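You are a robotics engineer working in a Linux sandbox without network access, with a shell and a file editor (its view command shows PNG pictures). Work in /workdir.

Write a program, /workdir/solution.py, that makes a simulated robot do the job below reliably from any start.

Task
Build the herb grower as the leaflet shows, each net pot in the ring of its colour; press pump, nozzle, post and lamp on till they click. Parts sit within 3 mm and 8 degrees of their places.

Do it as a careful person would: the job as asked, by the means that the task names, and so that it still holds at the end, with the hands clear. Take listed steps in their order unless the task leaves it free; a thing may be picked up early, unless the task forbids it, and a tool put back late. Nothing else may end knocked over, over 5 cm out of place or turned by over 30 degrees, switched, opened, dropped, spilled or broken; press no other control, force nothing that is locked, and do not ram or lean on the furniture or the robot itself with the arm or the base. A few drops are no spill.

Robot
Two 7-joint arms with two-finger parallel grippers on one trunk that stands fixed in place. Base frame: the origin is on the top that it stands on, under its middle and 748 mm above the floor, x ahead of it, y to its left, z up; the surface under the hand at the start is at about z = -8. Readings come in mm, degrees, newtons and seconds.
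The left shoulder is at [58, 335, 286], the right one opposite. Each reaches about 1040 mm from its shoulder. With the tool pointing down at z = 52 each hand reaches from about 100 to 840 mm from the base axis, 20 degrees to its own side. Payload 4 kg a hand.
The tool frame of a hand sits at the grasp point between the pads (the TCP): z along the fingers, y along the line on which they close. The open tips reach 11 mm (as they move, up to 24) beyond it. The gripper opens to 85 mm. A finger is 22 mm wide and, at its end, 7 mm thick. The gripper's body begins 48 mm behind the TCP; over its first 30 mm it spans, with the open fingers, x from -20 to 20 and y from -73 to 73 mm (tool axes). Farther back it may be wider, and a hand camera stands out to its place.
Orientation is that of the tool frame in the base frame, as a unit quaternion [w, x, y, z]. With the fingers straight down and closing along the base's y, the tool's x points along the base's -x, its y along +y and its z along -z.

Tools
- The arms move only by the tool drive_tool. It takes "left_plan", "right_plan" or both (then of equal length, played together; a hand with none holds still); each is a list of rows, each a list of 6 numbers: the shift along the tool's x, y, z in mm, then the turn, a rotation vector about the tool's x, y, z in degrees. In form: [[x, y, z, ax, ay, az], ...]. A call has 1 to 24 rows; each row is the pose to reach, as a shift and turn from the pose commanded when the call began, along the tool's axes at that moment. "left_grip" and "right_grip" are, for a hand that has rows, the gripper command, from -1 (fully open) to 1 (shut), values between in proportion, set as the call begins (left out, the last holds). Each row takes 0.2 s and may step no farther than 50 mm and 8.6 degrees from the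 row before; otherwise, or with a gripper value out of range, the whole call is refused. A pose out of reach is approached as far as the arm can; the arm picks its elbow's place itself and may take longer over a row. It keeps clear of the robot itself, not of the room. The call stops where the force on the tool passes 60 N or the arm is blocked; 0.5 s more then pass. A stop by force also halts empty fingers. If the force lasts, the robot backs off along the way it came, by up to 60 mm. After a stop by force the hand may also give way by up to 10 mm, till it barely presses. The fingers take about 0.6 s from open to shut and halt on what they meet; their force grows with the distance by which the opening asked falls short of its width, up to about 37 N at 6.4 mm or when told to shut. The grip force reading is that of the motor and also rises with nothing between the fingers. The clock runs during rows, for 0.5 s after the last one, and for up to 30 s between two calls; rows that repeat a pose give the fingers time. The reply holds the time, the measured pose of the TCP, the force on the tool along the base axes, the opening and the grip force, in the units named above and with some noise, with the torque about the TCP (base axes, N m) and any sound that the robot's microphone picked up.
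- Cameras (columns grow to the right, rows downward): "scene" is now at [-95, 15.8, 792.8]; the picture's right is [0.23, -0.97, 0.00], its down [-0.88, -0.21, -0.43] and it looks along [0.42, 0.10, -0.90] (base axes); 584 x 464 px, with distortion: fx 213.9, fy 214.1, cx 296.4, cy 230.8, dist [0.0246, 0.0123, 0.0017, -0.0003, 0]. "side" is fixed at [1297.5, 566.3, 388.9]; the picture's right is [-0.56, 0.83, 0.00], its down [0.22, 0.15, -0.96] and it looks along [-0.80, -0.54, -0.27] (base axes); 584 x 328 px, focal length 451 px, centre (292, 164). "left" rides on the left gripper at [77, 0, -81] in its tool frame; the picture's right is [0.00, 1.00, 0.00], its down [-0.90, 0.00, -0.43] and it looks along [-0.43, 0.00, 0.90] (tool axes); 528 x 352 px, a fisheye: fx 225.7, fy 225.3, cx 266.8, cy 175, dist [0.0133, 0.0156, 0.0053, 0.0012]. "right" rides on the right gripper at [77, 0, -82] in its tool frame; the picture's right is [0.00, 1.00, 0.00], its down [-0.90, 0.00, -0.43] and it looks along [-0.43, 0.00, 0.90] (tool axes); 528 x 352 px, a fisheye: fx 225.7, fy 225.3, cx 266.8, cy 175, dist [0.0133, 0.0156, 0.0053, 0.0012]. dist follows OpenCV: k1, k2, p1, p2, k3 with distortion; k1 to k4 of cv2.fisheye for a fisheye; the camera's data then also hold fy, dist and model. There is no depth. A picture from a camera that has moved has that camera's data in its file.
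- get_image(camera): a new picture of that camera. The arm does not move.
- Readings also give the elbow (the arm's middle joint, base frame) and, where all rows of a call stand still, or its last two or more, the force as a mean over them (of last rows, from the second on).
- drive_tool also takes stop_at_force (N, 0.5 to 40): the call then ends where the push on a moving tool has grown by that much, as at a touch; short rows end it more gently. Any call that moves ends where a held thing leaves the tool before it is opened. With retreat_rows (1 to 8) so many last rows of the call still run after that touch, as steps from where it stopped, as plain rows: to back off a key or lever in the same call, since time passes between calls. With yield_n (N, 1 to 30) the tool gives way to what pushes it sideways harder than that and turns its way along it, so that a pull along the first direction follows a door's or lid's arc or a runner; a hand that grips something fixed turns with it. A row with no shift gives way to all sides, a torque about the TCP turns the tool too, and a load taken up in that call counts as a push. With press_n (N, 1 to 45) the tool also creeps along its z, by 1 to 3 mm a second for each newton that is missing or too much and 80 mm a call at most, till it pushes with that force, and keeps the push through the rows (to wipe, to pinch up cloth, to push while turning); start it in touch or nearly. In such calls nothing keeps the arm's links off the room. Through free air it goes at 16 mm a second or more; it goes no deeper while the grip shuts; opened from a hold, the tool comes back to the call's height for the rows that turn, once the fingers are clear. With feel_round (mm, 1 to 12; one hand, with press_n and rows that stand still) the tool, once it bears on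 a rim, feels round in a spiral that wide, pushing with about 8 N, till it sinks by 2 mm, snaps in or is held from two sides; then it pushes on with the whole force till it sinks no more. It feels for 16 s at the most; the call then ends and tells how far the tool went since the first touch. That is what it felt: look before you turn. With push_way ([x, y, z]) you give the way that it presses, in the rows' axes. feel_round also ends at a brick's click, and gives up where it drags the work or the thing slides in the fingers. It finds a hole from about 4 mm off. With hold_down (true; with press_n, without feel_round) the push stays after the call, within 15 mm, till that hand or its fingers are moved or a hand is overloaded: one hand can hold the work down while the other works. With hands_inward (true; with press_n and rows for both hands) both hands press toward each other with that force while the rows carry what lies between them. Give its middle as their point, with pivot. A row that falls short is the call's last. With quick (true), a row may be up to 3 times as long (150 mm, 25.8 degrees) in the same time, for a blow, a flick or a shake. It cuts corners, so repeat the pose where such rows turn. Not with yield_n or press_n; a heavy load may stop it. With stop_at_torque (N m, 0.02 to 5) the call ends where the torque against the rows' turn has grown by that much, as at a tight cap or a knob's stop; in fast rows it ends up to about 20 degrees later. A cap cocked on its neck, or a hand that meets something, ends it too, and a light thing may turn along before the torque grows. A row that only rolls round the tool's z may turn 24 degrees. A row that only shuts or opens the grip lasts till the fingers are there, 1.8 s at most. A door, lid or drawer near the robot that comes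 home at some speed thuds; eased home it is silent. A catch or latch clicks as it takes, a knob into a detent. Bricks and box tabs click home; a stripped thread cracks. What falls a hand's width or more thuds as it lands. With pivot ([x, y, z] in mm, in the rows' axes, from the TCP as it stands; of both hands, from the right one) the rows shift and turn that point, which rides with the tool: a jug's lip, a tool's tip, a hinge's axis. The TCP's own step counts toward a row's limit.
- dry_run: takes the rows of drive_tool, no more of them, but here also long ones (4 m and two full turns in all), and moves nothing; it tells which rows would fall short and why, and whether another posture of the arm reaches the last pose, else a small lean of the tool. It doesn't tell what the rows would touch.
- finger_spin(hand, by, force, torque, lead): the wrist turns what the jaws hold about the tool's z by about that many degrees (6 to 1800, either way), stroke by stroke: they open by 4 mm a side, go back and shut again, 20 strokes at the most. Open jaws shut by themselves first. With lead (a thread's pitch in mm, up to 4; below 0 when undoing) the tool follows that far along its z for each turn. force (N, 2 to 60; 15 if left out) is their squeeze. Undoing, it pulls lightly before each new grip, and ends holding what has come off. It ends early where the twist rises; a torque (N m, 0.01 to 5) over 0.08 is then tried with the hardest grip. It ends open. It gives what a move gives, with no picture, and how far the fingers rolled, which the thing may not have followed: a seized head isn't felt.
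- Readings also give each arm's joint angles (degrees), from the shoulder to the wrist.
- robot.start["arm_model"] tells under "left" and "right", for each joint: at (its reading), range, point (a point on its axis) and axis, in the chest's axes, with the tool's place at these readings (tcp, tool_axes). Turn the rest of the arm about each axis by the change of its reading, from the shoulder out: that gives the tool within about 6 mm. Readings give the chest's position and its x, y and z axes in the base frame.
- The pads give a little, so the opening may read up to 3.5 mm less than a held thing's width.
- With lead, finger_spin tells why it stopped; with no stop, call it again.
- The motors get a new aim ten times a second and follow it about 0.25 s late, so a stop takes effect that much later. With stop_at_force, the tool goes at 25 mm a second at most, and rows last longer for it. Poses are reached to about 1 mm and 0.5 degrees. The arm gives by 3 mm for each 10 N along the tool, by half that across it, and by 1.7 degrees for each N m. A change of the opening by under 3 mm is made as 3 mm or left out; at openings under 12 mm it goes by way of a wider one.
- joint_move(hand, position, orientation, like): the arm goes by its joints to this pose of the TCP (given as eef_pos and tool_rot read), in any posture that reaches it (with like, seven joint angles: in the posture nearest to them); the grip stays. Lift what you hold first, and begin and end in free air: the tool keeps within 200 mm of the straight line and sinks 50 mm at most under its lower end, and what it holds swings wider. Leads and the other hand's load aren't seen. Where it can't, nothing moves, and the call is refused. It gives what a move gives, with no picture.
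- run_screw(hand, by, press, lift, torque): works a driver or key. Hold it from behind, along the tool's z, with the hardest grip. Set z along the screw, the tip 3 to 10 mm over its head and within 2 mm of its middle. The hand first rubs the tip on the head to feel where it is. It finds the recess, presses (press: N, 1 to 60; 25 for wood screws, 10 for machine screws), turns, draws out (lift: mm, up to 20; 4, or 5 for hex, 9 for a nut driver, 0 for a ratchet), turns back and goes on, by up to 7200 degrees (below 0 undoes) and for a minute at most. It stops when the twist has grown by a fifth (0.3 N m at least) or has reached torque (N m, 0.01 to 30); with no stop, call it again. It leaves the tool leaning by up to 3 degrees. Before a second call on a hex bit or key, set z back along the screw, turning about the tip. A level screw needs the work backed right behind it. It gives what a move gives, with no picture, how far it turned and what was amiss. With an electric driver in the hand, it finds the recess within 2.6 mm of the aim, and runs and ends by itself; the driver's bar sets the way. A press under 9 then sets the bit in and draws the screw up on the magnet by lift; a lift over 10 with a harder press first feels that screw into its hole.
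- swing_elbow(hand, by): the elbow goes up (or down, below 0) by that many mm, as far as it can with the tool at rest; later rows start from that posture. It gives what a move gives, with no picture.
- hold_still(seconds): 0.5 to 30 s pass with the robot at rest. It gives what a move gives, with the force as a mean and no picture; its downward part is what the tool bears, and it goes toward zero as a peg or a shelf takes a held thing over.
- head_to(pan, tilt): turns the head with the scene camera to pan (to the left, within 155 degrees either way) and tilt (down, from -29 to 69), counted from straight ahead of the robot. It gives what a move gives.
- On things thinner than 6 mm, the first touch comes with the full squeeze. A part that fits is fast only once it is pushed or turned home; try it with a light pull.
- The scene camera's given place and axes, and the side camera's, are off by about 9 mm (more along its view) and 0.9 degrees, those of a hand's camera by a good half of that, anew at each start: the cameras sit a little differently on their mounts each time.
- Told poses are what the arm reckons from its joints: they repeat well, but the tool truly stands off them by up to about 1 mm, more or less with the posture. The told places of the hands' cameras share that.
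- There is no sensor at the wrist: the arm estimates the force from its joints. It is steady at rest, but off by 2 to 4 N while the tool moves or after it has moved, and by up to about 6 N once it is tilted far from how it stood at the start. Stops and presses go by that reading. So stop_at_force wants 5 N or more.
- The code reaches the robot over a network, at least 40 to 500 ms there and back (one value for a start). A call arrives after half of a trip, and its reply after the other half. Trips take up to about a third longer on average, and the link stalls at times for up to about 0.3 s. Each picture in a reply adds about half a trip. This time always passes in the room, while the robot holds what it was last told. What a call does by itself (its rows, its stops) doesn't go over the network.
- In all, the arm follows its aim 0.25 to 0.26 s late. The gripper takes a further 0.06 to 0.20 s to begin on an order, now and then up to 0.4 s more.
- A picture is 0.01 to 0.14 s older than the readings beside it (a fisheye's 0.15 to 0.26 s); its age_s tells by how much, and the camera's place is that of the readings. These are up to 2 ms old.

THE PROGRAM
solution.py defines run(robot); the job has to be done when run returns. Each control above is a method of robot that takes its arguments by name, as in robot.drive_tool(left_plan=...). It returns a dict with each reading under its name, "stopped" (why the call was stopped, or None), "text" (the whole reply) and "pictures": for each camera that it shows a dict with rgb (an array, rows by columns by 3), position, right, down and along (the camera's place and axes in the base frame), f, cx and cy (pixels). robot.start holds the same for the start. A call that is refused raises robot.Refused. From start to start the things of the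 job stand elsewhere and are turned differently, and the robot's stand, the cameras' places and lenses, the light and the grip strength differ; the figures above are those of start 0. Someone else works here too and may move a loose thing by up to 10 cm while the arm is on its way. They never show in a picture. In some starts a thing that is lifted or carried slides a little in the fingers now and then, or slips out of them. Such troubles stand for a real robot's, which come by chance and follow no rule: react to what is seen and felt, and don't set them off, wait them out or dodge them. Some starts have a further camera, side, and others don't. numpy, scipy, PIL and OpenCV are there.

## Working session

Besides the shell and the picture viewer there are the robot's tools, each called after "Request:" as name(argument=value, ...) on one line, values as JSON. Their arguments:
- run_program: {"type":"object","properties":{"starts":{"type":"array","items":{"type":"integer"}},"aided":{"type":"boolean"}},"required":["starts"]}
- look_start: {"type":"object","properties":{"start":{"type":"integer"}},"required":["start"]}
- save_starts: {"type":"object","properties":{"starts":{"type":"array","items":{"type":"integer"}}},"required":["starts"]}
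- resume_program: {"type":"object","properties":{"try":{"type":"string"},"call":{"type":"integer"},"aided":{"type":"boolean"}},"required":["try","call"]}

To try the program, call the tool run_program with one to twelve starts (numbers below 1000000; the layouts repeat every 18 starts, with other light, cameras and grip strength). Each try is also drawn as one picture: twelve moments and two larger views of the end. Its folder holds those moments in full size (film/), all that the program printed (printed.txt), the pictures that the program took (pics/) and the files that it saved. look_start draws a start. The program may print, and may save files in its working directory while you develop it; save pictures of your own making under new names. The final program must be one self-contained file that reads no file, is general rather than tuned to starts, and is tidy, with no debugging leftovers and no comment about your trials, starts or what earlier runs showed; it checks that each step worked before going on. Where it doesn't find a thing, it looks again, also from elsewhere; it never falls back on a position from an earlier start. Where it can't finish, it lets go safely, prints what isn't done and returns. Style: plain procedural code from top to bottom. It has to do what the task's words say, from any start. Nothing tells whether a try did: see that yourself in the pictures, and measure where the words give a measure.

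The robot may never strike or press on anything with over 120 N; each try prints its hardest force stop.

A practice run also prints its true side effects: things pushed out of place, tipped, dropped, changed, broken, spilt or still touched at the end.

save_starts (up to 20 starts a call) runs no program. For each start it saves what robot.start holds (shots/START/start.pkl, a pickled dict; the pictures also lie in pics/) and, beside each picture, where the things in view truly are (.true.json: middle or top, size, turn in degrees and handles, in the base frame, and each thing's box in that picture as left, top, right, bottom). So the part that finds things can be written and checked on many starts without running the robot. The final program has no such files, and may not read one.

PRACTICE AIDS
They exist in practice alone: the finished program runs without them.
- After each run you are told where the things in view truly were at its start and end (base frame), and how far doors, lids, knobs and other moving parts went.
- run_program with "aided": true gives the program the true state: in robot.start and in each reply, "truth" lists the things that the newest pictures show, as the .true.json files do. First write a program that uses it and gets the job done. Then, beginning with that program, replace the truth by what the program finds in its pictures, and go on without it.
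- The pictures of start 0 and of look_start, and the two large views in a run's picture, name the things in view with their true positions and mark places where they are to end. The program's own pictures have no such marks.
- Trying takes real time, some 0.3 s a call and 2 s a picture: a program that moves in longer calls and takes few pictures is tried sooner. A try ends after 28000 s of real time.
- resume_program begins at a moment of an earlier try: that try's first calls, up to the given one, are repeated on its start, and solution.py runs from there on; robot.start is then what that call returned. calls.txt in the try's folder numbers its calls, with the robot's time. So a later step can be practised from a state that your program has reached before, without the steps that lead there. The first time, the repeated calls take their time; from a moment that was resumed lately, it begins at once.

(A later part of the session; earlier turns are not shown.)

```bash
cd /workdir && cat src/a_geometry.py src/b_models.py src/c_motion.py
```

```text
"""Builds the herb grower of the leaflet.

Every part has a small solid model. The hand cameras find the parts by colour and fit the
models to the edges in their pictures. Each step then plans a grip that clears the
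neighbours, measures the held part against its seat, sets it in by touch and looks at the
result. Lengths are in mm, angles in degrees, poses are 4 x 4 matrices in the base frame.
"""
from types import SimpleNamespace

import cv2
import numpy as np
from numpy.linalg import inv, norm
from scipy import ndimage
from scipy.optimize import linear_sum_assignment
from scipy.spatial.transform import Rotation

world = SimpleNamespace()       # the robot, its last reply and all that is known of the scene
UP = np.array([0.0, 0.0, 1.0])


# ---------------------------------------------------------------- geometry

def unit(v):
    return v / np.maximum(norm(v, axis=-1, keepdims=True), 1e-9)


def dot(a, b):
    return (a * b).sum(-1)


def angle(a, b):
    return np.degrees(np.arccos(np.clip(dot(a, b), -1, 1)))


def frame(position=(0, 0, 0), rotation=np.eye(3)):
    pose = np.eye(4)
    pose[:3, :3], pose[:3, 3] = rotation, position
    return pose


def turn(axis, degrees):
    return frame(rotation=Rotation.from_euler(axis, degrees, degrees=True).as_matrix())


def apply(pose, points):
    return np.asarray(points, float) @ pose[:3, :3].T + pose[:3, 3]


def raised(pose, height):
    return frame(height * UP) @ pose


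def nudged(pose, step):
    """The pose shifted by step[:3] and turned about its origin by step[3:] (radians)."""
    return frame(pose[:3, 3] + step[:3], Rotation.from_rotvec(step[3:]).as_matrix() @ pose[:3, :3])


def apart(a, b):
    return norm(a[:3, 3] - b[:3, 3])


def swing_between(a, b):
    """The shortest turn from direction a to direction b, as a rotation vector."""
    return unit(np.cross(a, b)) * np.radians(angle(a, b))


def pointing(position, yaw, tilt=0):
    """A tool pose with the fingers down and the camera's side toward yaw, tilted that way."""
    return frame(position) @ turn('z', yaw) @ turn('x', 180) @ turn('y', tilt)


def grid(*axes):
    return np.stack(np.meshgrid(*axes, indexing='ij'), -1).reshape(-1, len(axes)).astype(float)


# ---------------------------------------------------------------- models of the parts

def outline(level, at):
    """The corners of a level: (z, radius), (z, half x, half y) or these and a shift in y."""
    if len(level) == 2:
        turns = np.arange(24) * np.pi / 12
        corners = 1.005 * level[1] * np.c_[np.cos(turns), np.sin(turns)]
    else:
        corners = np.array([[1, -1], [1, 1], [-1, 1], [-1, -1]]) * level[1:3] + (0, sum(level[3:]))
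    return np.c_[corners + at, np.full(len(corners), level[0])]


def body(colour, levels, at=(0, 0), rims=None, sides=True):
    """A stack of convex slices. Its edges are the rims of the levels and the upright sides."""
    corners = np.array([outline(level, at) for level in levels])
    following = np.roll(corners, -1, 1)
    along = following - corners
    normals = unit(np.cross(along[:-1] + along[1:], np.diff(corners, axis=0)))
    lid = np.broadcast_to(UP, corners[:1].shape)
    faces = np.r_[-lid, normals, lid]
    edges = np.stack([corners, following, faces[:-1], faces[1:]], 2)
    edges = edges if rims is None else edges[list(rims)]
    if sides:
        edges = np.r_[edges, np.stack([corners[:-1], corners[1:], np.roll(normals, 1, 1), normals], 2)]
    solids = [np.r_[np.c_[n, dot(n, c)], [[0, 0, -1, -low[0]], [0, 0, 1, high[0]]]]
              for n, c, low, high in zip(normals, corners, levels, levels[1:]) if high[0] > low[0]]
    hubs = np.broadcast_to(corners.mean(1, keepdims=True), corners.shape)
    skin = []
    for across, up in [(0.5, 0.5)] if len(levels[0]) == 2 else grid((0.15, 0.5, 0.85), (0.25, 0.75)):
        rings = np.r_[hubs[:1], corners + across * along, hubs[-1:]]
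        skin.append(np.stack([rings[:-1] + up * np.diff(rings, axis=0), faces], 2))
    return SimpleNamespace(colour=colour, edges=edges.reshape(-1, 4, 3), solids=solids, line=0,
                           skin=np.reshape(skin, (-1, 2, 3)), corners=corners.reshape(-1, 3))


def mark(colour, level, at=(0, 0), line=0):
    """A flat outline that faces up: a step in colour, or a bright (1) or dark (-1) line."""
    corners = outline(level, at)
    up = np.broadcast_to(UP, corners.shape)
    return SimpleNamespace(colour=colour, solids=[], line=line, corners=corners,
                           edges=np.stack([corners, np.roll(corners, -1, 0), up, up / 2], 1),
                           skin=np.stack([corners, up], 1))


def shape(pieces, spacing=2, luma=1.0, tint=None):
    """Joins pieces to a model.

    luma is how much brightness counts beside hue at its edges. With tint, only its outline
    is used, where that mix of red, green and blue drops.
    """
    edges = np.concatenate([piece.edges for piece in pieces])
    counts = np.maximum(1, np.round(norm(edges[:, 1] - edges[:, 0], axis=1) / spacing)).astype(int)
    along = np.concatenate([(np.arange(count) + 0.5) / count for count in counts])[:, None]
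    start, end, left, right = np.moveaxis(np.repeat(edges, counts, 0), 1, 0)
    lines = np.concatenate([[piece.line] * len(piece.edges) for piece in pieces])
    corners = np.concatenate([piece.corners for piece in pieces])
    centre = (corners.min(0) + corners.max(0)) / 2
    radius = norm(corners - centre, axis=1).max()
    colours = dict.fromkeys(piece.colour for piece in pieces if piece.colour)
    return SimpleNamespace(
        points=start + (end - start) * along, tangents=unit(end - start), left=left, right=right,
        sharp=dot(left, right) < 0.6, line=np.repeat(lines, counts), luma=luma, tint=tint,
        solids=[solid for piece in pieces for solid in piece.solids],
        bulk=[solid for p in pieces if p.colour in (None, pieces[0].colour) for solid in p.solids],
        skins={c: np.concatenate([p.skin for p in pieces if p.colour == c]) for c in colours},
        corners=corners, centre=centre, radius=radius, large=radius > 50)


POT_COLOURS = ('purple', 'red', 'green', 'yellow')
RINGS = ((-60, 35), (60, 35), (-60, -27), (60, -27))
FLOAT_AT, FILTER_AT, CAP_AT, POST_AT = (0, 44), (-37.5, 0), (0, -36), (0, 85)
FLOOR, DECK_SEAT, DECK_TOP = 4, 61, 72

SHAPES = {
    'leaflet': shape([body('white', [(2, 210, 1), (259, 210, 1, 148)]),
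                      body(None, [(0, 200, 95, 100), (250, 200, 20, 170)], rims=(), sides=False)], 10),
    'tank': shape([body('teal', [(0, 100, 70), (FLOOR, 100, 70)], rims=(), sides=False),
                   body('teal', [(0, 16.5, 14), (61.5, 16.5, 14)], POST_AT),
                   body(None, [(0, 16.5), (24.2, 16.5)], FLOAT_AT, rims=(), sides=False),
                   body(None, [(0, 37, 19.5), (10, 37, 19.5)], (-12.5, 0), rims=(), sides=False),
                   mark(None, (24.4, 16), FLOAT_AT, 1), mark(None, (11.3, 23, 18), line=1),
                   mark(None, (61.5, 14.8, 11.9), POST_AT, 1)]
                  + [body('teal', [(0, x, y), (68, x, y)], (s * (100 - x), s * (70 - y)), sides=False)
                     for x, y in ((100, 1.5), (1.5, 70)) for s in (-1, 1)], 4, tint=(-2.5, 2.5, 0)),
    'deck': shape([body('white', [(7, 100, 70), (11, 100, 70)], rims=(1,), sides=False),
                   body(None, [(0, 96, 66), (7, 96, 66)], rims=(), sides=False),
                   body('teal', [(11, 5, 19.5), (27, 5, 19.5)], (0, 6.4)),
                   mark(None, (11, 5.5), FLOAT_AT), mark(None, (11, 12.7), CAP_AT)]
                  + [mark(None, (11, 15.7), at) for at in RINGS]
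                  + [mark(None, (11, 24.4), at, -1) for at in RINGS], 4),
    'lamp': shape([body('teal', [(0, 85, 25), (14.4, 85, 25)], (0, -82)),
                   body('teal', [(6.6, 12, 24), (21.1, 12, 24)], (0, -33.5)),
                   body('teal', [(0, 12.2, 9.6), (22.4, 12.2, 9.6)])], 3, 0.3),
    'post': shape([body('metal', [(0, 13, 10), (177, 13, 10)]),
                   body('dark', [(177, 9, 6), (193.6, 9, 6)])], 3),
    'pump': shape([body('dark', [(0, 21, 16), (30.6, 21, 16)]), body('dark', [(30.6, 4.5), (43.5, 4.5)]),
                   mark(None, (43.5, 2.6))]),
    'filter': shape([body('blue', [(0, 9, 17), (32, 9, 17)])]),
    'nozzle': shape([body('orange', [(0, 9.1), (14.8, 9.1), (14.8, 14), (22.6, 14)])]),
    'cap': shape([body('dark', [(0, 11.5), (7.9, 12), (7.9, 17), (19.5, 17)])]),
    'float': shape([body('white', [(0, 12), (3, 13.4), (21.6, 13.4), (21.6, 3.1), (66, 3.1)]),
                    body('red', [(66, 4), (80, 4)])]),
    'pellet': shape([body('brown', [(0, 8.5), (24, 11.4), (50.7, 11.3)])]),
    'dome': shape([body('white', [(0, 21.1), (19.4, 21), (26.1, 19.5), (31, 12.3)])], 2, 0.5),
    **{colour + ' pot': shape([body(colour, [(0, 12), (31.6, 15.3), (31.6, 20.9), (34.7, 20.9),
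                                             (34.7, 17.3), (42.4, 17.3), (43.8, 16.1)]),
                               mark(None, (43.8, 13.1))]) for colour in POT_COLOURS}}


def tip_reach(gap):
    """How far the finger tips stand beyond the TCP at this opening."""
    return np.sqrt(57.5 ** 2 - (gap / 2 - 5.7) ** 2) - 33.1


def hand_boxes(gap):
    """The hand as boxes in the tool frame: the ranges of x, y and z. The pads come first."""
    g, t = gap / 2, tip_reach(gap)
    finger = [(11, g, g + 7.5, t - 38, t), (7, g + 7.5, g + 12.5, t - 40, t - 6),
              (19.5, g, g + 14, t - 62, t - 38), (13.5, g, g + 32, t - 62, t - 44)]
    boxes = [[(-x, x), sorted((s * near, s * far)), (back, front)]
             for x, near, far, back, front in finger for s in (-1, 1)]
    return boxes + [[(-20, 20), (-56 - g / 2.5, 56 + g / 2.5), (-100, -52)],
                    [(-45, 45), (-45, 45), (-150, -72)], [(35, 102), (-25, 25), (-125, -68)],
                    [(-62, 55), (-55, 55), (-360, -135)]]


def fingers_shape(gap):
    """What the hand's own camera sees of it. Only the pads' far edges and tips serve as edges."""
    model = shape([body(None, [(level, np.ptp(x) / 2, np.ptp(y) / 2) for level in z],
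                        (np.mean(x), np.mean(y)), rims=(1,) if number < 2 else (), sides=number < 2)
                   for number, (x, y, z) in enumerate(hand_boxes(gap)[:9])], tint=(-1, 0, 1))
    model.left[model.points[:, 0] > 5] = 0
    return model


def entry(solids, starts, ends, grow=0.0):
    """The share of each line from start to end at which it enters a solid; inf if it doesn't."""
    first = np.full(len(ends), np.inf)
    for planes in solids:
        outside = starts @ planes[:, :3].T - planes[:, 3] - grow
        nearing = (starts - ends) @ planes[:, :3].T + 1e-9
        crossing = outside / nearing
        enters = np.where(nearing > 0, crossing, 0).max(1, initial=0)
        leaves = np.where(nearing < 0, crossing, 1).min(1, initial=1)
        first = np.where(enters < leaves, np.minimum(first, enters), first)
    return first


def tops(solids, pose, places):
    """The height of the solids' top over each place (x, y); -inf beside them."""
    starts, ends = [apply(inv(pose), np.c_[places, np.full(len(places), z)]) for z in (500, -500)]
    return 500 - 1000 * entry(solids, starts, ends)


def middle(thing):
    return apply(thing.pose, SHAPES[thing.kind].centre)


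# ---------------------------------------------------------------- arms

SIDES = {'left': 1, 'right': -1}
UPPER_ARM, FOREARM, WRIST_TO_TCP = 420.8, 314.4, 309.5


def note(reply):
    """Keeps the newest readings, and counts the joints that have clicked and not come off again."""
    world.reply = reply
    heard = str(reply.get('heard'))
    world.clicks += heard.count('snap') - heard.count('pop')


def tool_pose(hand):
    w, x, y, z = world.reply[hand + '_tool_rot']
    return frame(world.reply[hand + '_eef_pos'], Rotation.from_quat([x, y, z, w]).as_matrix())


def opening(hand):
    return world.reply[hand + '_finger_gap']


def force(hand):
    return np.array(world.reply[hand + '_force'], float)


def posture(hand, poses):
    """How the arm stands at these tool poses with its elbow up."""
    shoulder = np.array([60, 330 * SIDES[hand], 286.0])
    x, y, z, tcp = np.moveaxis(np.asarray(poses)[..., :3, :], -1, 0)
    wrist = tcp - WRIST_TO_TCP * z
    span, way = norm(wrist - shoulder, axis=-1), unit(wrist - shoulder)
    reach = np.clip(span, 120, 734)[..., None]
    along = (UPPER_ARM ** 2 - FOREARM ** 2 + reach ** 2) / (2 * reach)
    side = unit(np.cross(UP, way))
    elbow = shoulder + along * way + np.sqrt(UPPER_ARM ** 2 - along ** 2) * np.cross(way, side)
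    fore = unit(wrist - elbow)
    return SimpleNamespace(
        span=span, elbow=elbow, wrist=wrist, bend=angle(fore, z),
        out=norm((wrist - shoulder)[..., :2], axis=-1),
        flank=np.degrees(np.arctan2(dot(z, side), dot(z, np.cross(side, fore)))),
        roll=-np.degrees(np.arctan2(dot(fore, y), dot(fore, x))))


def strain(hand, poses):
    """0 where the arm stands at ease, 1 and more where it comes too near a limit."""
    arm = posture(hand, poses)
    return np.max([(arm.span - 660) / 62, (340 - arm.span) / 60, (220 - arm.out) / 90,
                   (arm.bend - 98) / 13, (32 - arm.bend) / 15, (abs(arm.flank) - 80) / 40,
                   (abs(arm.roll) - 105) / 52], axis=0).clip(0)


def glide(hand, start, end, step=45):
    """Rows from pose to pose, turning the way round that the wrist allows."""
    swings = [swing_between(-UP, pose[:3, 2]) for pose in (start, end)]
    xs = [Rotation.from_rotvec(-s).apply(pose[:3, 0]) for s, pose in zip(swings, (start, end))]
    first, last = [np.degrees(np.arctan2(x[1], x[0])) for x in xs]
    ways = []
    for extra in (0, -360, 360):
        spin = (last - first + 180) % 360 - 180 + extra
        turning = abs(spin) + np.degrees(norm(swings[1] - swings[0]))
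        count = int(max(apart(start, end) / step, turning / 8.3)) + 1
        parts = np.r_[np.arange(0.5, count), count] / count
        rows = [nudged(pointing(start[:3, 3], first + spin * f),
                       np.r_[(end - start)[:3, 3] * f, swings[0] * (1 - f) + swings[1] * f])
                for f in parts]
        if extra == 0 and turning < 15 and apart(start, end) < 200:
            return rows
        roll = world.reply[hand + '_joint angles'][6] * SIDES[hand]
        roll = np.unwrap(np.r_[roll, posture(hand, rows).roll], period=360)
        ways.append((max(abs(roll[-1]), 180), rows))
    return min(ways, key=lambda way: way[0])[1]


def drive(hand, poses, gap=None, **options):
    """Plays the poses as rows, with the fingers set to gap. False if the call was stopped."""
    if gap is not None:
        options[hand + '_grip'] = float(np.clip(1 - gap / 42.5, -1, 1))
    start = tool_pose(hand)
    for first in range(0, len(poses), 24):
        steps = inv(start) @ np.array(poses[first:first + 24])
        rows = np.c_[steps[:, :3, 3], Rotation.from_matrix(steps[:, :3, :3]).as_rotvec(degrees=True)]
        note(world.robot.drive_tool(**{hand + '_plan': rows.tolist()}, **options))
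        if world.reply['stopped']:
            return False
        start = start @ steps[-1]
    return True


def move(hand, pose, gap=None, step=45):
    """A straight move through free air that ends at rest. True if the tool got there."""
    done = drive(hand, glide(hand, tool_pose(hand), pose, step) + [pose], gap)
    return done and apart(tool_pose(hand), pose) < 8


def move_exactly(hand, pose, gap=None):
    """A move with what is left over trimmed off. The arm aims in whole millimetres."""
    move(hand, pose, gap, 20)
    rest = np.round((pose - tool_pose(hand))[:3, 3] * (0.9, 0.9, 0))
    if 0 < norm(rest) < 4:
        drive(hand, 2 * [frame(rest) @ tool_pose(hand)])


def set_fingers(hand, gap):
    drive(hand, [tool_pose(hand)], gap)


def lift_elbow(hand):
    """Brings the elbow back to the top of its circle, where posture() expects it."""
    off = posture(hand, tool_pose(hand)).elbow - world.reply[hand + '_elbow']
    if norm(off) > 70 and off[2] > 4:
        try:
            note(world.robot.swing_elbow(hand=hand, by=float(off[2] + 15)))
        except world.robot.Refused:
            pass
```

```bash
cd /workdir && cat src/d_edges.py src/e_find.py
```

```text
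# ---------------------------------------------------------------- pictures and model fitting

WOOD = np.array([165.0, 133.0, 100.0])      # pictures are balanced so that the table has this colour
COLOURS = {     # hue, saturation and value after balancing
    'teal': ((85, 180), (0.11, 0.55), (10, 400)), 'green': ((80, 140), (0.36, 2), (25, 400)),
    'blue': ((195, 240), (0.3, 2), (25, 400)), 'purple': ((255, 320), (0.25, 2), (20, 400)),
    'red': ((-20, 13), (0.4, 2), (30, 400)), 'yellow': ((38, 62), (0.55, 2), (40, 400)),
    'orange': ((16, 33), (0.55, 2), (110, 999)), 'brown': ((10, 25.5), (0.2, 0.6), (20, 140)),
    'dark': ((-99, 400), (-1, 0.24), (-99, 105)), 'white': ((-99, 400), (-1, 0.22), (105, 400)),
    'metal': ((-99, 400), (-1, 0.25), (75, 400)), 'wood': ((24, 40), (0.2, 0.53), (50, 400))}


def make_view(hand, picture, tool, gap):
    axes = Rotation.from_matrix(np.array([picture[k] for k in ('right', 'down', 'along')]).T)
    view = SimpleNamespace(
        hand=hand, rgb=np.asarray(picture['rgb'], np.float32), tool=tool, gap=gap, colours={},
        told=frame(picture['position'], axes.as_matrix()), fingers=fingers_shape(gap),
        focal=np.array([picture['f'], picture['fy']]), dist=np.r_[1, picture['dist']][::-1],
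        centre=np.array([picture['cx'], picture['cy']]) - 0.5, light=WOOD[1], loads=[])
    pixels = project(view, grid(range(100, 620, 15), range(-500, 500, 15), [world.table]))
    rgb = sample(view.rgb, pixels[None])
    hue, saturation, value = cv2.cvtColor(rgb, cv2.COLOR_RGB2HSV)[0].T
    wood = in_picture(view, pixels) & (abs(hue - 32) < 16) & (abs(saturation - 0.37) < 0.2) & (value > 60)
    if wood.sum() > 30:
        table = np.median(rgb[0, wood], axis=0)
        view.light = table[1]
        world.casts[hand].append(table / table[1])
    return view


def take_view(hand):
    picture = world.robot.get_image(camera=hand)['pictures'][hand]
    view = make_view(hand, picture, tool_pose(hand), opening(hand))
    if world.held[hand]:
        view.loads = [(SHAPES[world.held[hand].thing.kind], view.tool @ world.held[hand].pose)]
    return view


def balanced(view):
    """The picture as hue, saturation and value, free of the camera's cast and exposure."""
    cast = np.median(world.casts[view.hand] or [WOOD / WOOD[1]], axis=0)
    rgb = cv2.GaussianBlur(view.rgb, (0, 0), 0.7) * np.float32(WOOD / cast / view.light)
    hsv = cv2.cvtColor(rgb, cv2.COLOR_RGB2HSV)
    hsv[..., 0] = (hsv[..., 0] + 30) % 360 - 30
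    return hsv


def colour_map(view, colour):
    """How well each pixel fits the colour, from 0 to 255."""
    if not view.colours:
        channels = cv2.split(balanced(view))
        for name, ranges in COLOURS.items():
            fits = [np.minimum(c - low, high - c) / soft
                    for c, (low, high), soft in zip(channels, ranges, (6, 0.1, 30))]
            view.colours[name] = np.uint8(255 * (np.min(fits, axis=0) + 0.5).clip(0, 1))
    return view.colours[colour]


def camera(view):
    return view.told @ world.mount[view.hand]


def project(view, points):
    local = apply(inv(camera(view)), points)
    aside = np.hypot(local[..., :1], local[..., 1:2]) + 1e-9
    off_axis = np.arctan2(aside, local[..., 2:])
    return local[..., :2] * (off_axis * np.polyval(view.dist, off_axis ** 2) / aside) * view.focal + view.centre


def in_picture(view, pixels):
    inside = ((pixels > 5) & (pixels < np.array(view.rgb.shape[1::-1]) - 6)).all(-1)
    return inside & (norm(pixels - view.centre, axis=-1) < 1.09 * view.focal[0])


def sample(image, pixels, method=cv2.INTER_LINEAR):
    return cv2.remap(image, np.asarray(pixels, np.float32), None, method)


def unhidden(view, points, others):
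    """Which points the camera sees past its own fingers and the other things."""
    eye = camera(view)[:3, 3]
    seen = in_picture(view, project(view, points))
    rays = unit(points - eye)
    for model, pose in [(view.fingers, view.tool)] + view.loads + [(SHAPES[o.kind], o.pose) for o in others]:
        toward = apply(pose, model.centre) - eye
        near = seen & (toward @ toward - (rays @ toward) ** 2 < (model.radius + 2) ** 2)
        if near.any():
            back = inv(pose)
            seen[near] = np.isinf(entry(model.solids, apply(back, eye), apply(back, points[near]), 1.2))
    return seen


def visible_edges(model, pose, view, others):
    """The numbers of the edge points that show in the view. others=None: nothing hides them."""
    eye = apply(inv(pose), camera(view)[:3, 3])
    toward = unit(eye - model.points)
    left, right = dot(toward, model.left), dot(toward, model.right)
    outer = (model.line == 0) & (model.tint is not None)
    index = np.flatnonzero((left * right < 0) | (model.sharp & ~outer & (np.minimum(left, right) > 0.08)))
    ends = (model.points - 200 * outer[:, None] * toward)[index]
    index = index[np.isinf(entry(model.solids, eye, ends, -0.1))]
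    return index if others is None else index[unhidden(view, apply(pose, model.points[index]), others)]


def find_edges(model, pose, view, index, reach):
    """Looks across each edge point, up to reach pixels far, for the edge in the picture."""
    points = apply(pose, model.points[index])
    pixels = project(view, points + np.r_[np.zeros((1, 3)), 0.1 * np.eye(3)][:, None])
    slopes = 10 * (pixels[1:] - pixels[0])
    along = unit(np.einsum('jni,nj->ni', slopes, model.tangents[index] @ pose[:3, :3].T))
    across = along[:, ::-1] * (1, -1)
    gain = np.einsum('ni,jni->nj', across, slopes)
    outward = np.sign(dot(gain, (model.left + model.right)[index] @ pose[:3, :3].T))
    steps = np.arange(-reach - 2.5, reach + 2.6, 0.5)
    spots = pixels[0][:, None] + steps[:, None] * across[:, None]
    rgb = sum(sample(view.rgb, spots + k * along[:, None], cv2.INTER_CUBIC) for k in (-0.7, 0.7)) / 2
    change = (rgb[:, 5:-3] - rgb[:, 3:-5]) / 2 + (rgb[:, 6:-2] - rgb[:, 2:-6]) / 4
    if model.tint is None:
        strength = norm(change - (1 - model.luma) * change.mean(2, keepdims=True), axis=2) / model.luma ** 0.5
    else:
        strength = -outward[:, None] * (change @ model.tint)
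    grey = rgb.sum(2)
    ridge = (2 * grey[:, 4:-4] + grey[:, 3:-5] + grey[:, 5:-3]
             - grey[:, :-8] - grey[:, 1:-7] - grey[:, 8:] - grey[:, 7:-1]) / 8
    line = model.line[index, None]
    strength = np.where(line, line * ridge, strength).clip(0)
    before, at, after, steps = strength[:, :-2], strength[:, 1:-1], strength[:, 2:], steps[5:-5]
    merit = ((at >= before) & (at > after)) * np.sqrt(at) * np.exp(-0.85 * (steps / reach) ** 2)
    best = np.arange(len(index)), merit.argmax(1)
    before, at, after, found = before[best], at[best], after[best], merit[best] > 0
    offset = steps[best[1]] + 0.25 * (before - after) / np.minimum(before - 2 * at + after, -1e-6)
    return SimpleNamespace(points=points, gain=gain, offset=offset * found,
                           weight=found * at ** 2 / (at ** 2 + 10 ** 2),
                           swell=outward * (norm(model.right[index], axis=1) > 0.9))


def trusted(edges, reach):
    return edges.weight / (1 + (edges.offset / (0.4 * reach)) ** 2) ** 2


def fit(kind, pose, views, others, spread, reaches=(4, 3, 2, 2), axes=np.eye(3)):
    """Moves the pose till the model's edges lie on those in the views.

    spread tells how far it may be off along and about the axes, in mm and degrees.
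    """
    model = SHAPES[kind]
    hub = frame(model.centre)
    prior = np.diag(np.r_[spread[:3], np.radians(spread[3:]), 0.3].clip(1e-5) ** -2.0)
    indices = [visible_edges(model, pose, view, others) for view in views]
    total = np.zeros(7)
    for reach in reaches:
        matrix, vector = prior.copy(), -prior @ total
        for view, index in zip(views, indices):
            if len(index) > 4:
                edges = find_edges(model, pose, view, index, reach)
                turning = np.cross(edges.points - apply(pose, model.centre), edges.gain)
                rows = np.c_[edges.gain @ axes, turning @ axes, edges.swell]
                weighted = rows.T * trusted(edges, reach) * min(3, 150 / len(index))
                matrix, vector = matrix + weighted @ rows, vector + weighted @ (edges.offset - total[6] * edges.swell)
        step = np.linalg.solve(matrix, vector)
        total += step
        pose = nudged(pose @ hub, np.r_[axes @ step[:3], axes @ step[3:6]]) @ inv(hub)
    return pose


def calibrate(views, things, reaches):
    """Fits the cameras' mounts, the table's height and the things on it to all views at once."""
    sights = []
    for view in views:
        pads = SimpleNamespace(pose=view.tool)
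        sights.append((view, None, pads, view.fingers, visible_edges(view.fingers, view.tool, view, None)))
        for number, thing in enumerate(things):
            model = SHAPES[thing.kind]
            sights.append((view, number, thing, model, visible_edges(model, thing.pose, view, besides(thing))))
    spread = np.r_[np.tile([4, 4, 7, 0.01, 0.01, 0.01], 2), 20, np.tile([20, 20, 0.1], len(things))]
    total = np.zeros(len(spread))
    for reach in reaches:
        matrix, vector = np.diag(spread ** -2.0), -total / spread ** 2
        for view, number, thing, model, index in sights:
            if len(index) < 8:
                continue
            edges, eye = find_edges(model, thing.pose, view, index, reach), camera(view)
            columns = np.arange(6) + 6 * list(SIDES).index(view.hand)
            rows = -np.c_[edges.gain @ eye[:3, :3], np.cross(edges.points - eye[:3, 3], edges.gain) @ eye[:3, :3]]
            if number is not None:
                columns = np.r_[columns, 13 + 3 * number + np.arange(2), 12, 15 + 3 * number]
                rows = np.c_[rows, edges.gain, np.cross(edges.points - thing.pose[:3, 3], edges.gain)[:, 2]]
            weighted = rows.T * trusted(edges, reach) * (0.3 if number is None else 1)
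            matrix[np.ix_(columns, columns)] += weighted @ rows
            vector[columns] += weighted @ edges.offset
        step = np.linalg.solve(matrix, vector)
        total += step
        for hand, change in zip(SIDES, step[:12].reshape(2, 6)):
            world.mount[hand] = world.mount[hand] @ nudged(frame(), change)
        world.table += step[12]
        for thing, (x, y, yaw) in zip(things, step[13:].reshape(-1, 3)):
            thing.pose = nudged(thing.pose, np.array([x, y, step[12], 0, 0, yaw]))


def calibrate_by_fingers(views):
    """A first correction of each mount, from the pads against the blend of all backgrounds."""
    for hand in SIDES:
        own = [view for view in views if view.hand == hand]
        blend = SimpleNamespace(**{**vars(own[0]), 'rgb': np.median([view.rgb for view in own], axis=0)})
        calibrate([blend], [], (24, 24, 16, 12, 8, 5, 3))


def besides(*things):
    """All things whose place is known, but for these."""
    return [t for t in world.things if t.pose is not None and not any(t is other for other in things)]


# ---------------------------------------------------------------- finding the parts

CELL = 3
MAP_X, MAP_Y = np.arange(0, 1044, CELL), np.arange(-660, 756, CELL)
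ROUND = ('nozzle', 'cap', 'float', 'pellet', 'dome', 'pot')
RESTS = {       # the ways in which a part can rest other than upright, as turns about its own axes
    'pump': [('x', 90), ('y', 90), ('x', 133)], 'post': [('x', 90), ('y', 90)],
    'filter': [('y', 90), ('x', 90)], 'nozzle': [('y', 72), ('y', 180)],
    'cap': [('y', 90), ('y', 180)], 'float': [('y', 92)], 'pellet': [('y', 88), ('y', 180)],
    'dome': [('y', 90), ('y', 180)], 'pot': [('y', 74), ('y', 180)]}
ON_TABLE = np.array([8, 8, 0, 0, 0, 15])
ANYHOW = np.array([8, 8, 4, 6, 6, 15])
FAINT, SEEN, PLAIN = 0.25, 0.38, 0.55       # grades of a match


def family(kind):
    return kind.split()[-1]


def rests(kind):
    return [frame()] + [turn(*way) for way in RESTS.get(family(kind), [])]


def resting(kind, attitude, place, floor):
    """The pose of a part that is turned so, with its middle over place, standing on floor."""
    model = SHAPES[kind]
    x, y = np.asarray(place) - apply(attitude, model.centre)[:2]
    return frame((x, y, floor - apply(attitude, model.corners)[:, 2].min())) @ attitude


def match(kind, pose, views, others):
    """How well edges and colours in the views bear out the pose, from 0 to 1; None if hidden."""
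    model = SHAPES[kind]
    marks, ways, shades, whole = [], [], {colour: [0.55] * 3 for colour in model.skins}, 0
    for view in views:
        index = visible_edges(model, pose, view, None)
        whole = max(whole, len(index))
        index = index[unhidden(view, apply(pose, model.points[index]), others)]
        if len(index) < 5:
            continue
        edges = find_edges(model, pose, view, index, 2)
        slack = np.hypot(0.7, 0.5 * norm(edges.gain, axis=1))
        marks += list(edges.weight * np.exp(-0.5 * (edges.offset / slack) ** 2))
        ways += list(unit(edges.gain[:, :2]))
        eye = apply(inv(pose), camera(view)[:3, 3])
        for colour, skin in model.skins.items():
            points = skin[dot(unit(eye - skin[:, 0]), skin[:, 1]) > 0.4, 0]
            points = apply(pose, points[np.isinf(entry(model.solids, eye, points, -0.1))])
            points = points[unhidden(view, points, others)]
            if len(points):
                own, wood = [sample(colour_map(view, c), project(view, points)[None])[0] / 255 for c in (colour, 'wood')]
                shades[colour] += list(np.maximum(own, 0.35 * (1 - wood)))
    if len(marks) < max(8, 0.2 * whole):
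        return None
    ways, ballast = np.array(ways), 5 * np.eye(2)       # edges of every direction have to agree
    share = np.linalg.det((ways.T * marks) @ ways + np.mean(marks) * ballast) / np.linalg.det(ways.T @ ways + ballast)
    return float(np.sqrt(share) * min(1, np.mean([np.mean(values) for values in shades.values()]) / 0.6))


def overhead(views, height):
    """For each colour a map of how well the views agree on it at this height."""
    others, size = besides(), (len(MAP_X), len(MAP_Y))
    points = grid(MAP_X[::4] + 1.5 * CELL, MAP_Y[::4] + 1.5 * CELL, [height])
    sums, weights = {colour: np.zeros(size, np.float32) for colour in COLOURS}, 0.05
    for view in views:
        weight = unhidden(view, points, others) * (400 / norm(points - camera(view)[:3, 3], axis=1)) ** 3
        coarse = np.float32(np.c_[project(view, points), weight]).reshape(size[0] // 4, -1, 3)
        fine = cv2.resize(coarse, size[::-1])
        pixels, weight = fine[..., :2].copy(), fine[..., 2].copy()
        weights = weights + weight
        for colour in sums:
            sums[colour] += weight * sample(colour_map(view, colour), pixels)
    return {colour: total / weights / 255 for colour, total in sums.items()}


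def guesses(kind, attitude, floor, views, maps, count):
    """Poses at which the part's footprint fills a patch of its colour, at count places at most."""
    model = SHAPES[kind]
    half = int(model.radius / CELL) + 9
    steps = CELL * np.arange(-half, half + 1)
    top = tops(model.bulk, resting(kind, attitude, (0, 0), 0), grid(steps, steps)).reshape(len(steps), -1)
    inside = np.isfinite(top)
    rim = ndimage.binary_dilation(inside, iterations=8 if model.large else 4) & ~inside
    stencil = np.float32(inside / inside.sum() - rim / rim.sum())
    height = 8 * round((floor + min(0.6 * np.percentile(top[inside], 90), 32)) / 8)
    if height not in maps:
        maps[height] = overhead(views, height)
    layer = maps[height][next(iter(model.skins))] ** (3 if model.large else 1.5)
    spins = family(kind) in ROUND and abs(attitude[2, 2]) > 0.99
    yaws = np.arange(0, 360, 360 if spins else 5 if model.large else 15)
    scores = np.zeros((len(yaws), *layer.shape), np.uint8)
    for score, yaw in zip(scores, yaws):
        turned = ndimage.rotate(stencil, yaw, reshape=False, order=1)
        score[:] = 255 * cv2.filter2D(layer, -1, turned, borderType=cv2.BORDER_CONSTANT).clip(0, 1)
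    poses, near = [], int(0.6 * model.radius / CELL)
    for _ in range(count):
        corner = np.array(np.unravel_index(scores.argmax(), scores.shape)[1:]).clip(near) - near
        patch = scores[:, corner[0]:corner[0] + 2 * near + 1, corner[1]:corner[1] + 2 * near + 1]
        least = max(30, 0.8 * patch.max())
        while patch.max() > least:
            k, i, j = np.unravel_index(patch.argmax(), patch.shape)
            place = MAP_X[corner[0] + i], MAP_Y[corner[1] + j]
            poses.append(resting(kind, turn('z', yaws[k]) @ attitude, place, floor))
            patch[abs((yaws - yaws[k] + 180) % 360 - 180) < 40] = 0
        patch[:] = 0
    return poses


def nearest_views(views, point, count):
    showing = [view for view in views if unhidden(view, point[None], [])[0]] or views
    return sorted(showing, key=lambda view: norm(camera(view)[:3, 3] - point))[:count]


def find(kinds, views, upset=False):
    """Looks in the views for those things of these kinds whose place is not known.

    With upset they may lie in any way, also in the tank, on other parts or in a seat.
    """
    maps = {}
    for kind in dict.fromkeys(kinds):
        missing = [thing for thing in lost() if thing.kind == kind]
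        model, starts, candidates = SHAPES[kind], [], []
        floors = [DECK_SEAT] if kind == 'deck' else [] if kind in ('tank', 'leaflet') else [10, DECK_TOP]
        for number, attitude in enumerate(rests(kind) if missing else []):
            usual = number == 0 or (kind in ('pump', 'post') and number < 3)
            for floor in [0] + floors if upset else [0] if usual else []:
                poses = guesses(kind, attitude, world.table + floor, views, maps, len(missing) + 2)
                starts += [(pose, 1 if usual else 0.92) for pose in poses]
        if missing and upset:
            starts += [(thing.last_pose, 1.1) for thing in missing]
            starts += [(place(seat), 1) for seat in world.steps
                       if family(seat.kind) == family(kind) and seat.base.pose is not None]
        for pose, odds in starts:
            near = nearest_views(views, apply(pose, model.centre), 6)
            pose = fit(kind, pose, near, besides(), ON_TABLE, (12, 8, 6, 4) if model.large else (5, 3))
            pose = fit(kind, pose, near, besides(), ANYHOW if upset and floors else ON_TABLE, (4, 3, 2, 2))
            candidates.append((odds * (match(kind, pose, near, besides()) or 0), pose, near))
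        for _, pose, near in sorted(candidates, key=lambda candidate: -candidate[0]):
            if missing and not overlaps(kind, pose) and (match(kind, pose, near, besides()) or 0) > FAINT:
                set_pose(missing.pop(), pose)


def best_fit(kind, starts, views, others, spread, axes=np.eye(3), enough=PLAIN):
    """The match and pose of the best fit; the other starts are tried if the first isn't enough."""
    best = None, starts[0]
    for number, start in enumerate(starts):
        pose = fit(kind, start, views, others, spread, (6, 4, 3, 2, 2), axes)
        score = match(kind, pose, views, others)
        if number == 0 and (score is None or score > enough):
            return score, pose
        if number == 0 or (score or 0) > best[0] + 0.05:
            best = score, pose
    return best


def track(thing, views, spread=(3, 3, 0, 0, 0, 4)):
    """Follows a thing that is near its last place. Returns the match, which is 1 if it is hidden."""
    starts = [frame(shift) @ thing.pose for shift in grid((0, -7, 7), (0, -7, 7), [0])]
    score, pose = best_fit(thing.kind, starts, views, besides(thing), np.array(spread))
    if score is not None and score > SEEN:
        set_pose(thing, pose)
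    return 1 if score is None else score


def set_pose(thing, pose):
    """Notes where a thing is (None: unknown), and with it all that is built onto it."""
    thing.pose = pose
    if pose is not None:
        thing.last_pose = pose
    for other in world.things:
        if other.seat and other.seat.base is thing:
            set_pose(other, None if pose is None else pose @ other.seat.pose)


def place(seat):
    return seat.base.pose @ seat.pose


def named(kind):
    return next(thing for thing in world.things if thing.kind == kind)


def grower():
    """The part by which the grower is followed: the tank, and the deck once that covers it."""
    return named('deck') if named('tank').seat else named('tank')


def lost():
    held = [load.thing for load in world.held.values() if load]
    return [t for t in world.things if t.pose is None and not t.seat and not any(t is h for h in held)]


def ring_colours(views):
    """The colour that is printed round each hole of the deck."""
    deck, hues = named('deck'), []
    for at in RINGS:
        ring, plate = [apply(deck.pose, outline((11, radius), at)) for radius in (24.4, 19.5)]
        ratios = [np.ones(3)]
        for view in nearest_views(views, middle(deck), 5):
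            on, off = [sample(view.rgb, project(view, points)[None])[0] + 9 for points in (ring, plate)]
            ratios += list((on / off)[unhidden(view, ring, besides(deck))])
        hues.append(cv2.cvtColor(np.float32([[np.median(ratios, axis=0)]]), cv2.COLOR_RGB2HSV)[0, 0, 0])
    misfit = np.subtract.outer(hues, [np.mean(COLOURS[colour][0]) for colour in POT_COLOURS])
    return [POT_COLOURS[k] for k in linear_sum_assignment(abs((misfit + 180) % 360 - 180))[1]]


def overlaps(kind, pose):
    centre = apply(pose, SHAPES[kind].centre)
    return any(norm(middle(other) - centre) < 20 for other in besides() if not SHAPES[other.kind].large)
```

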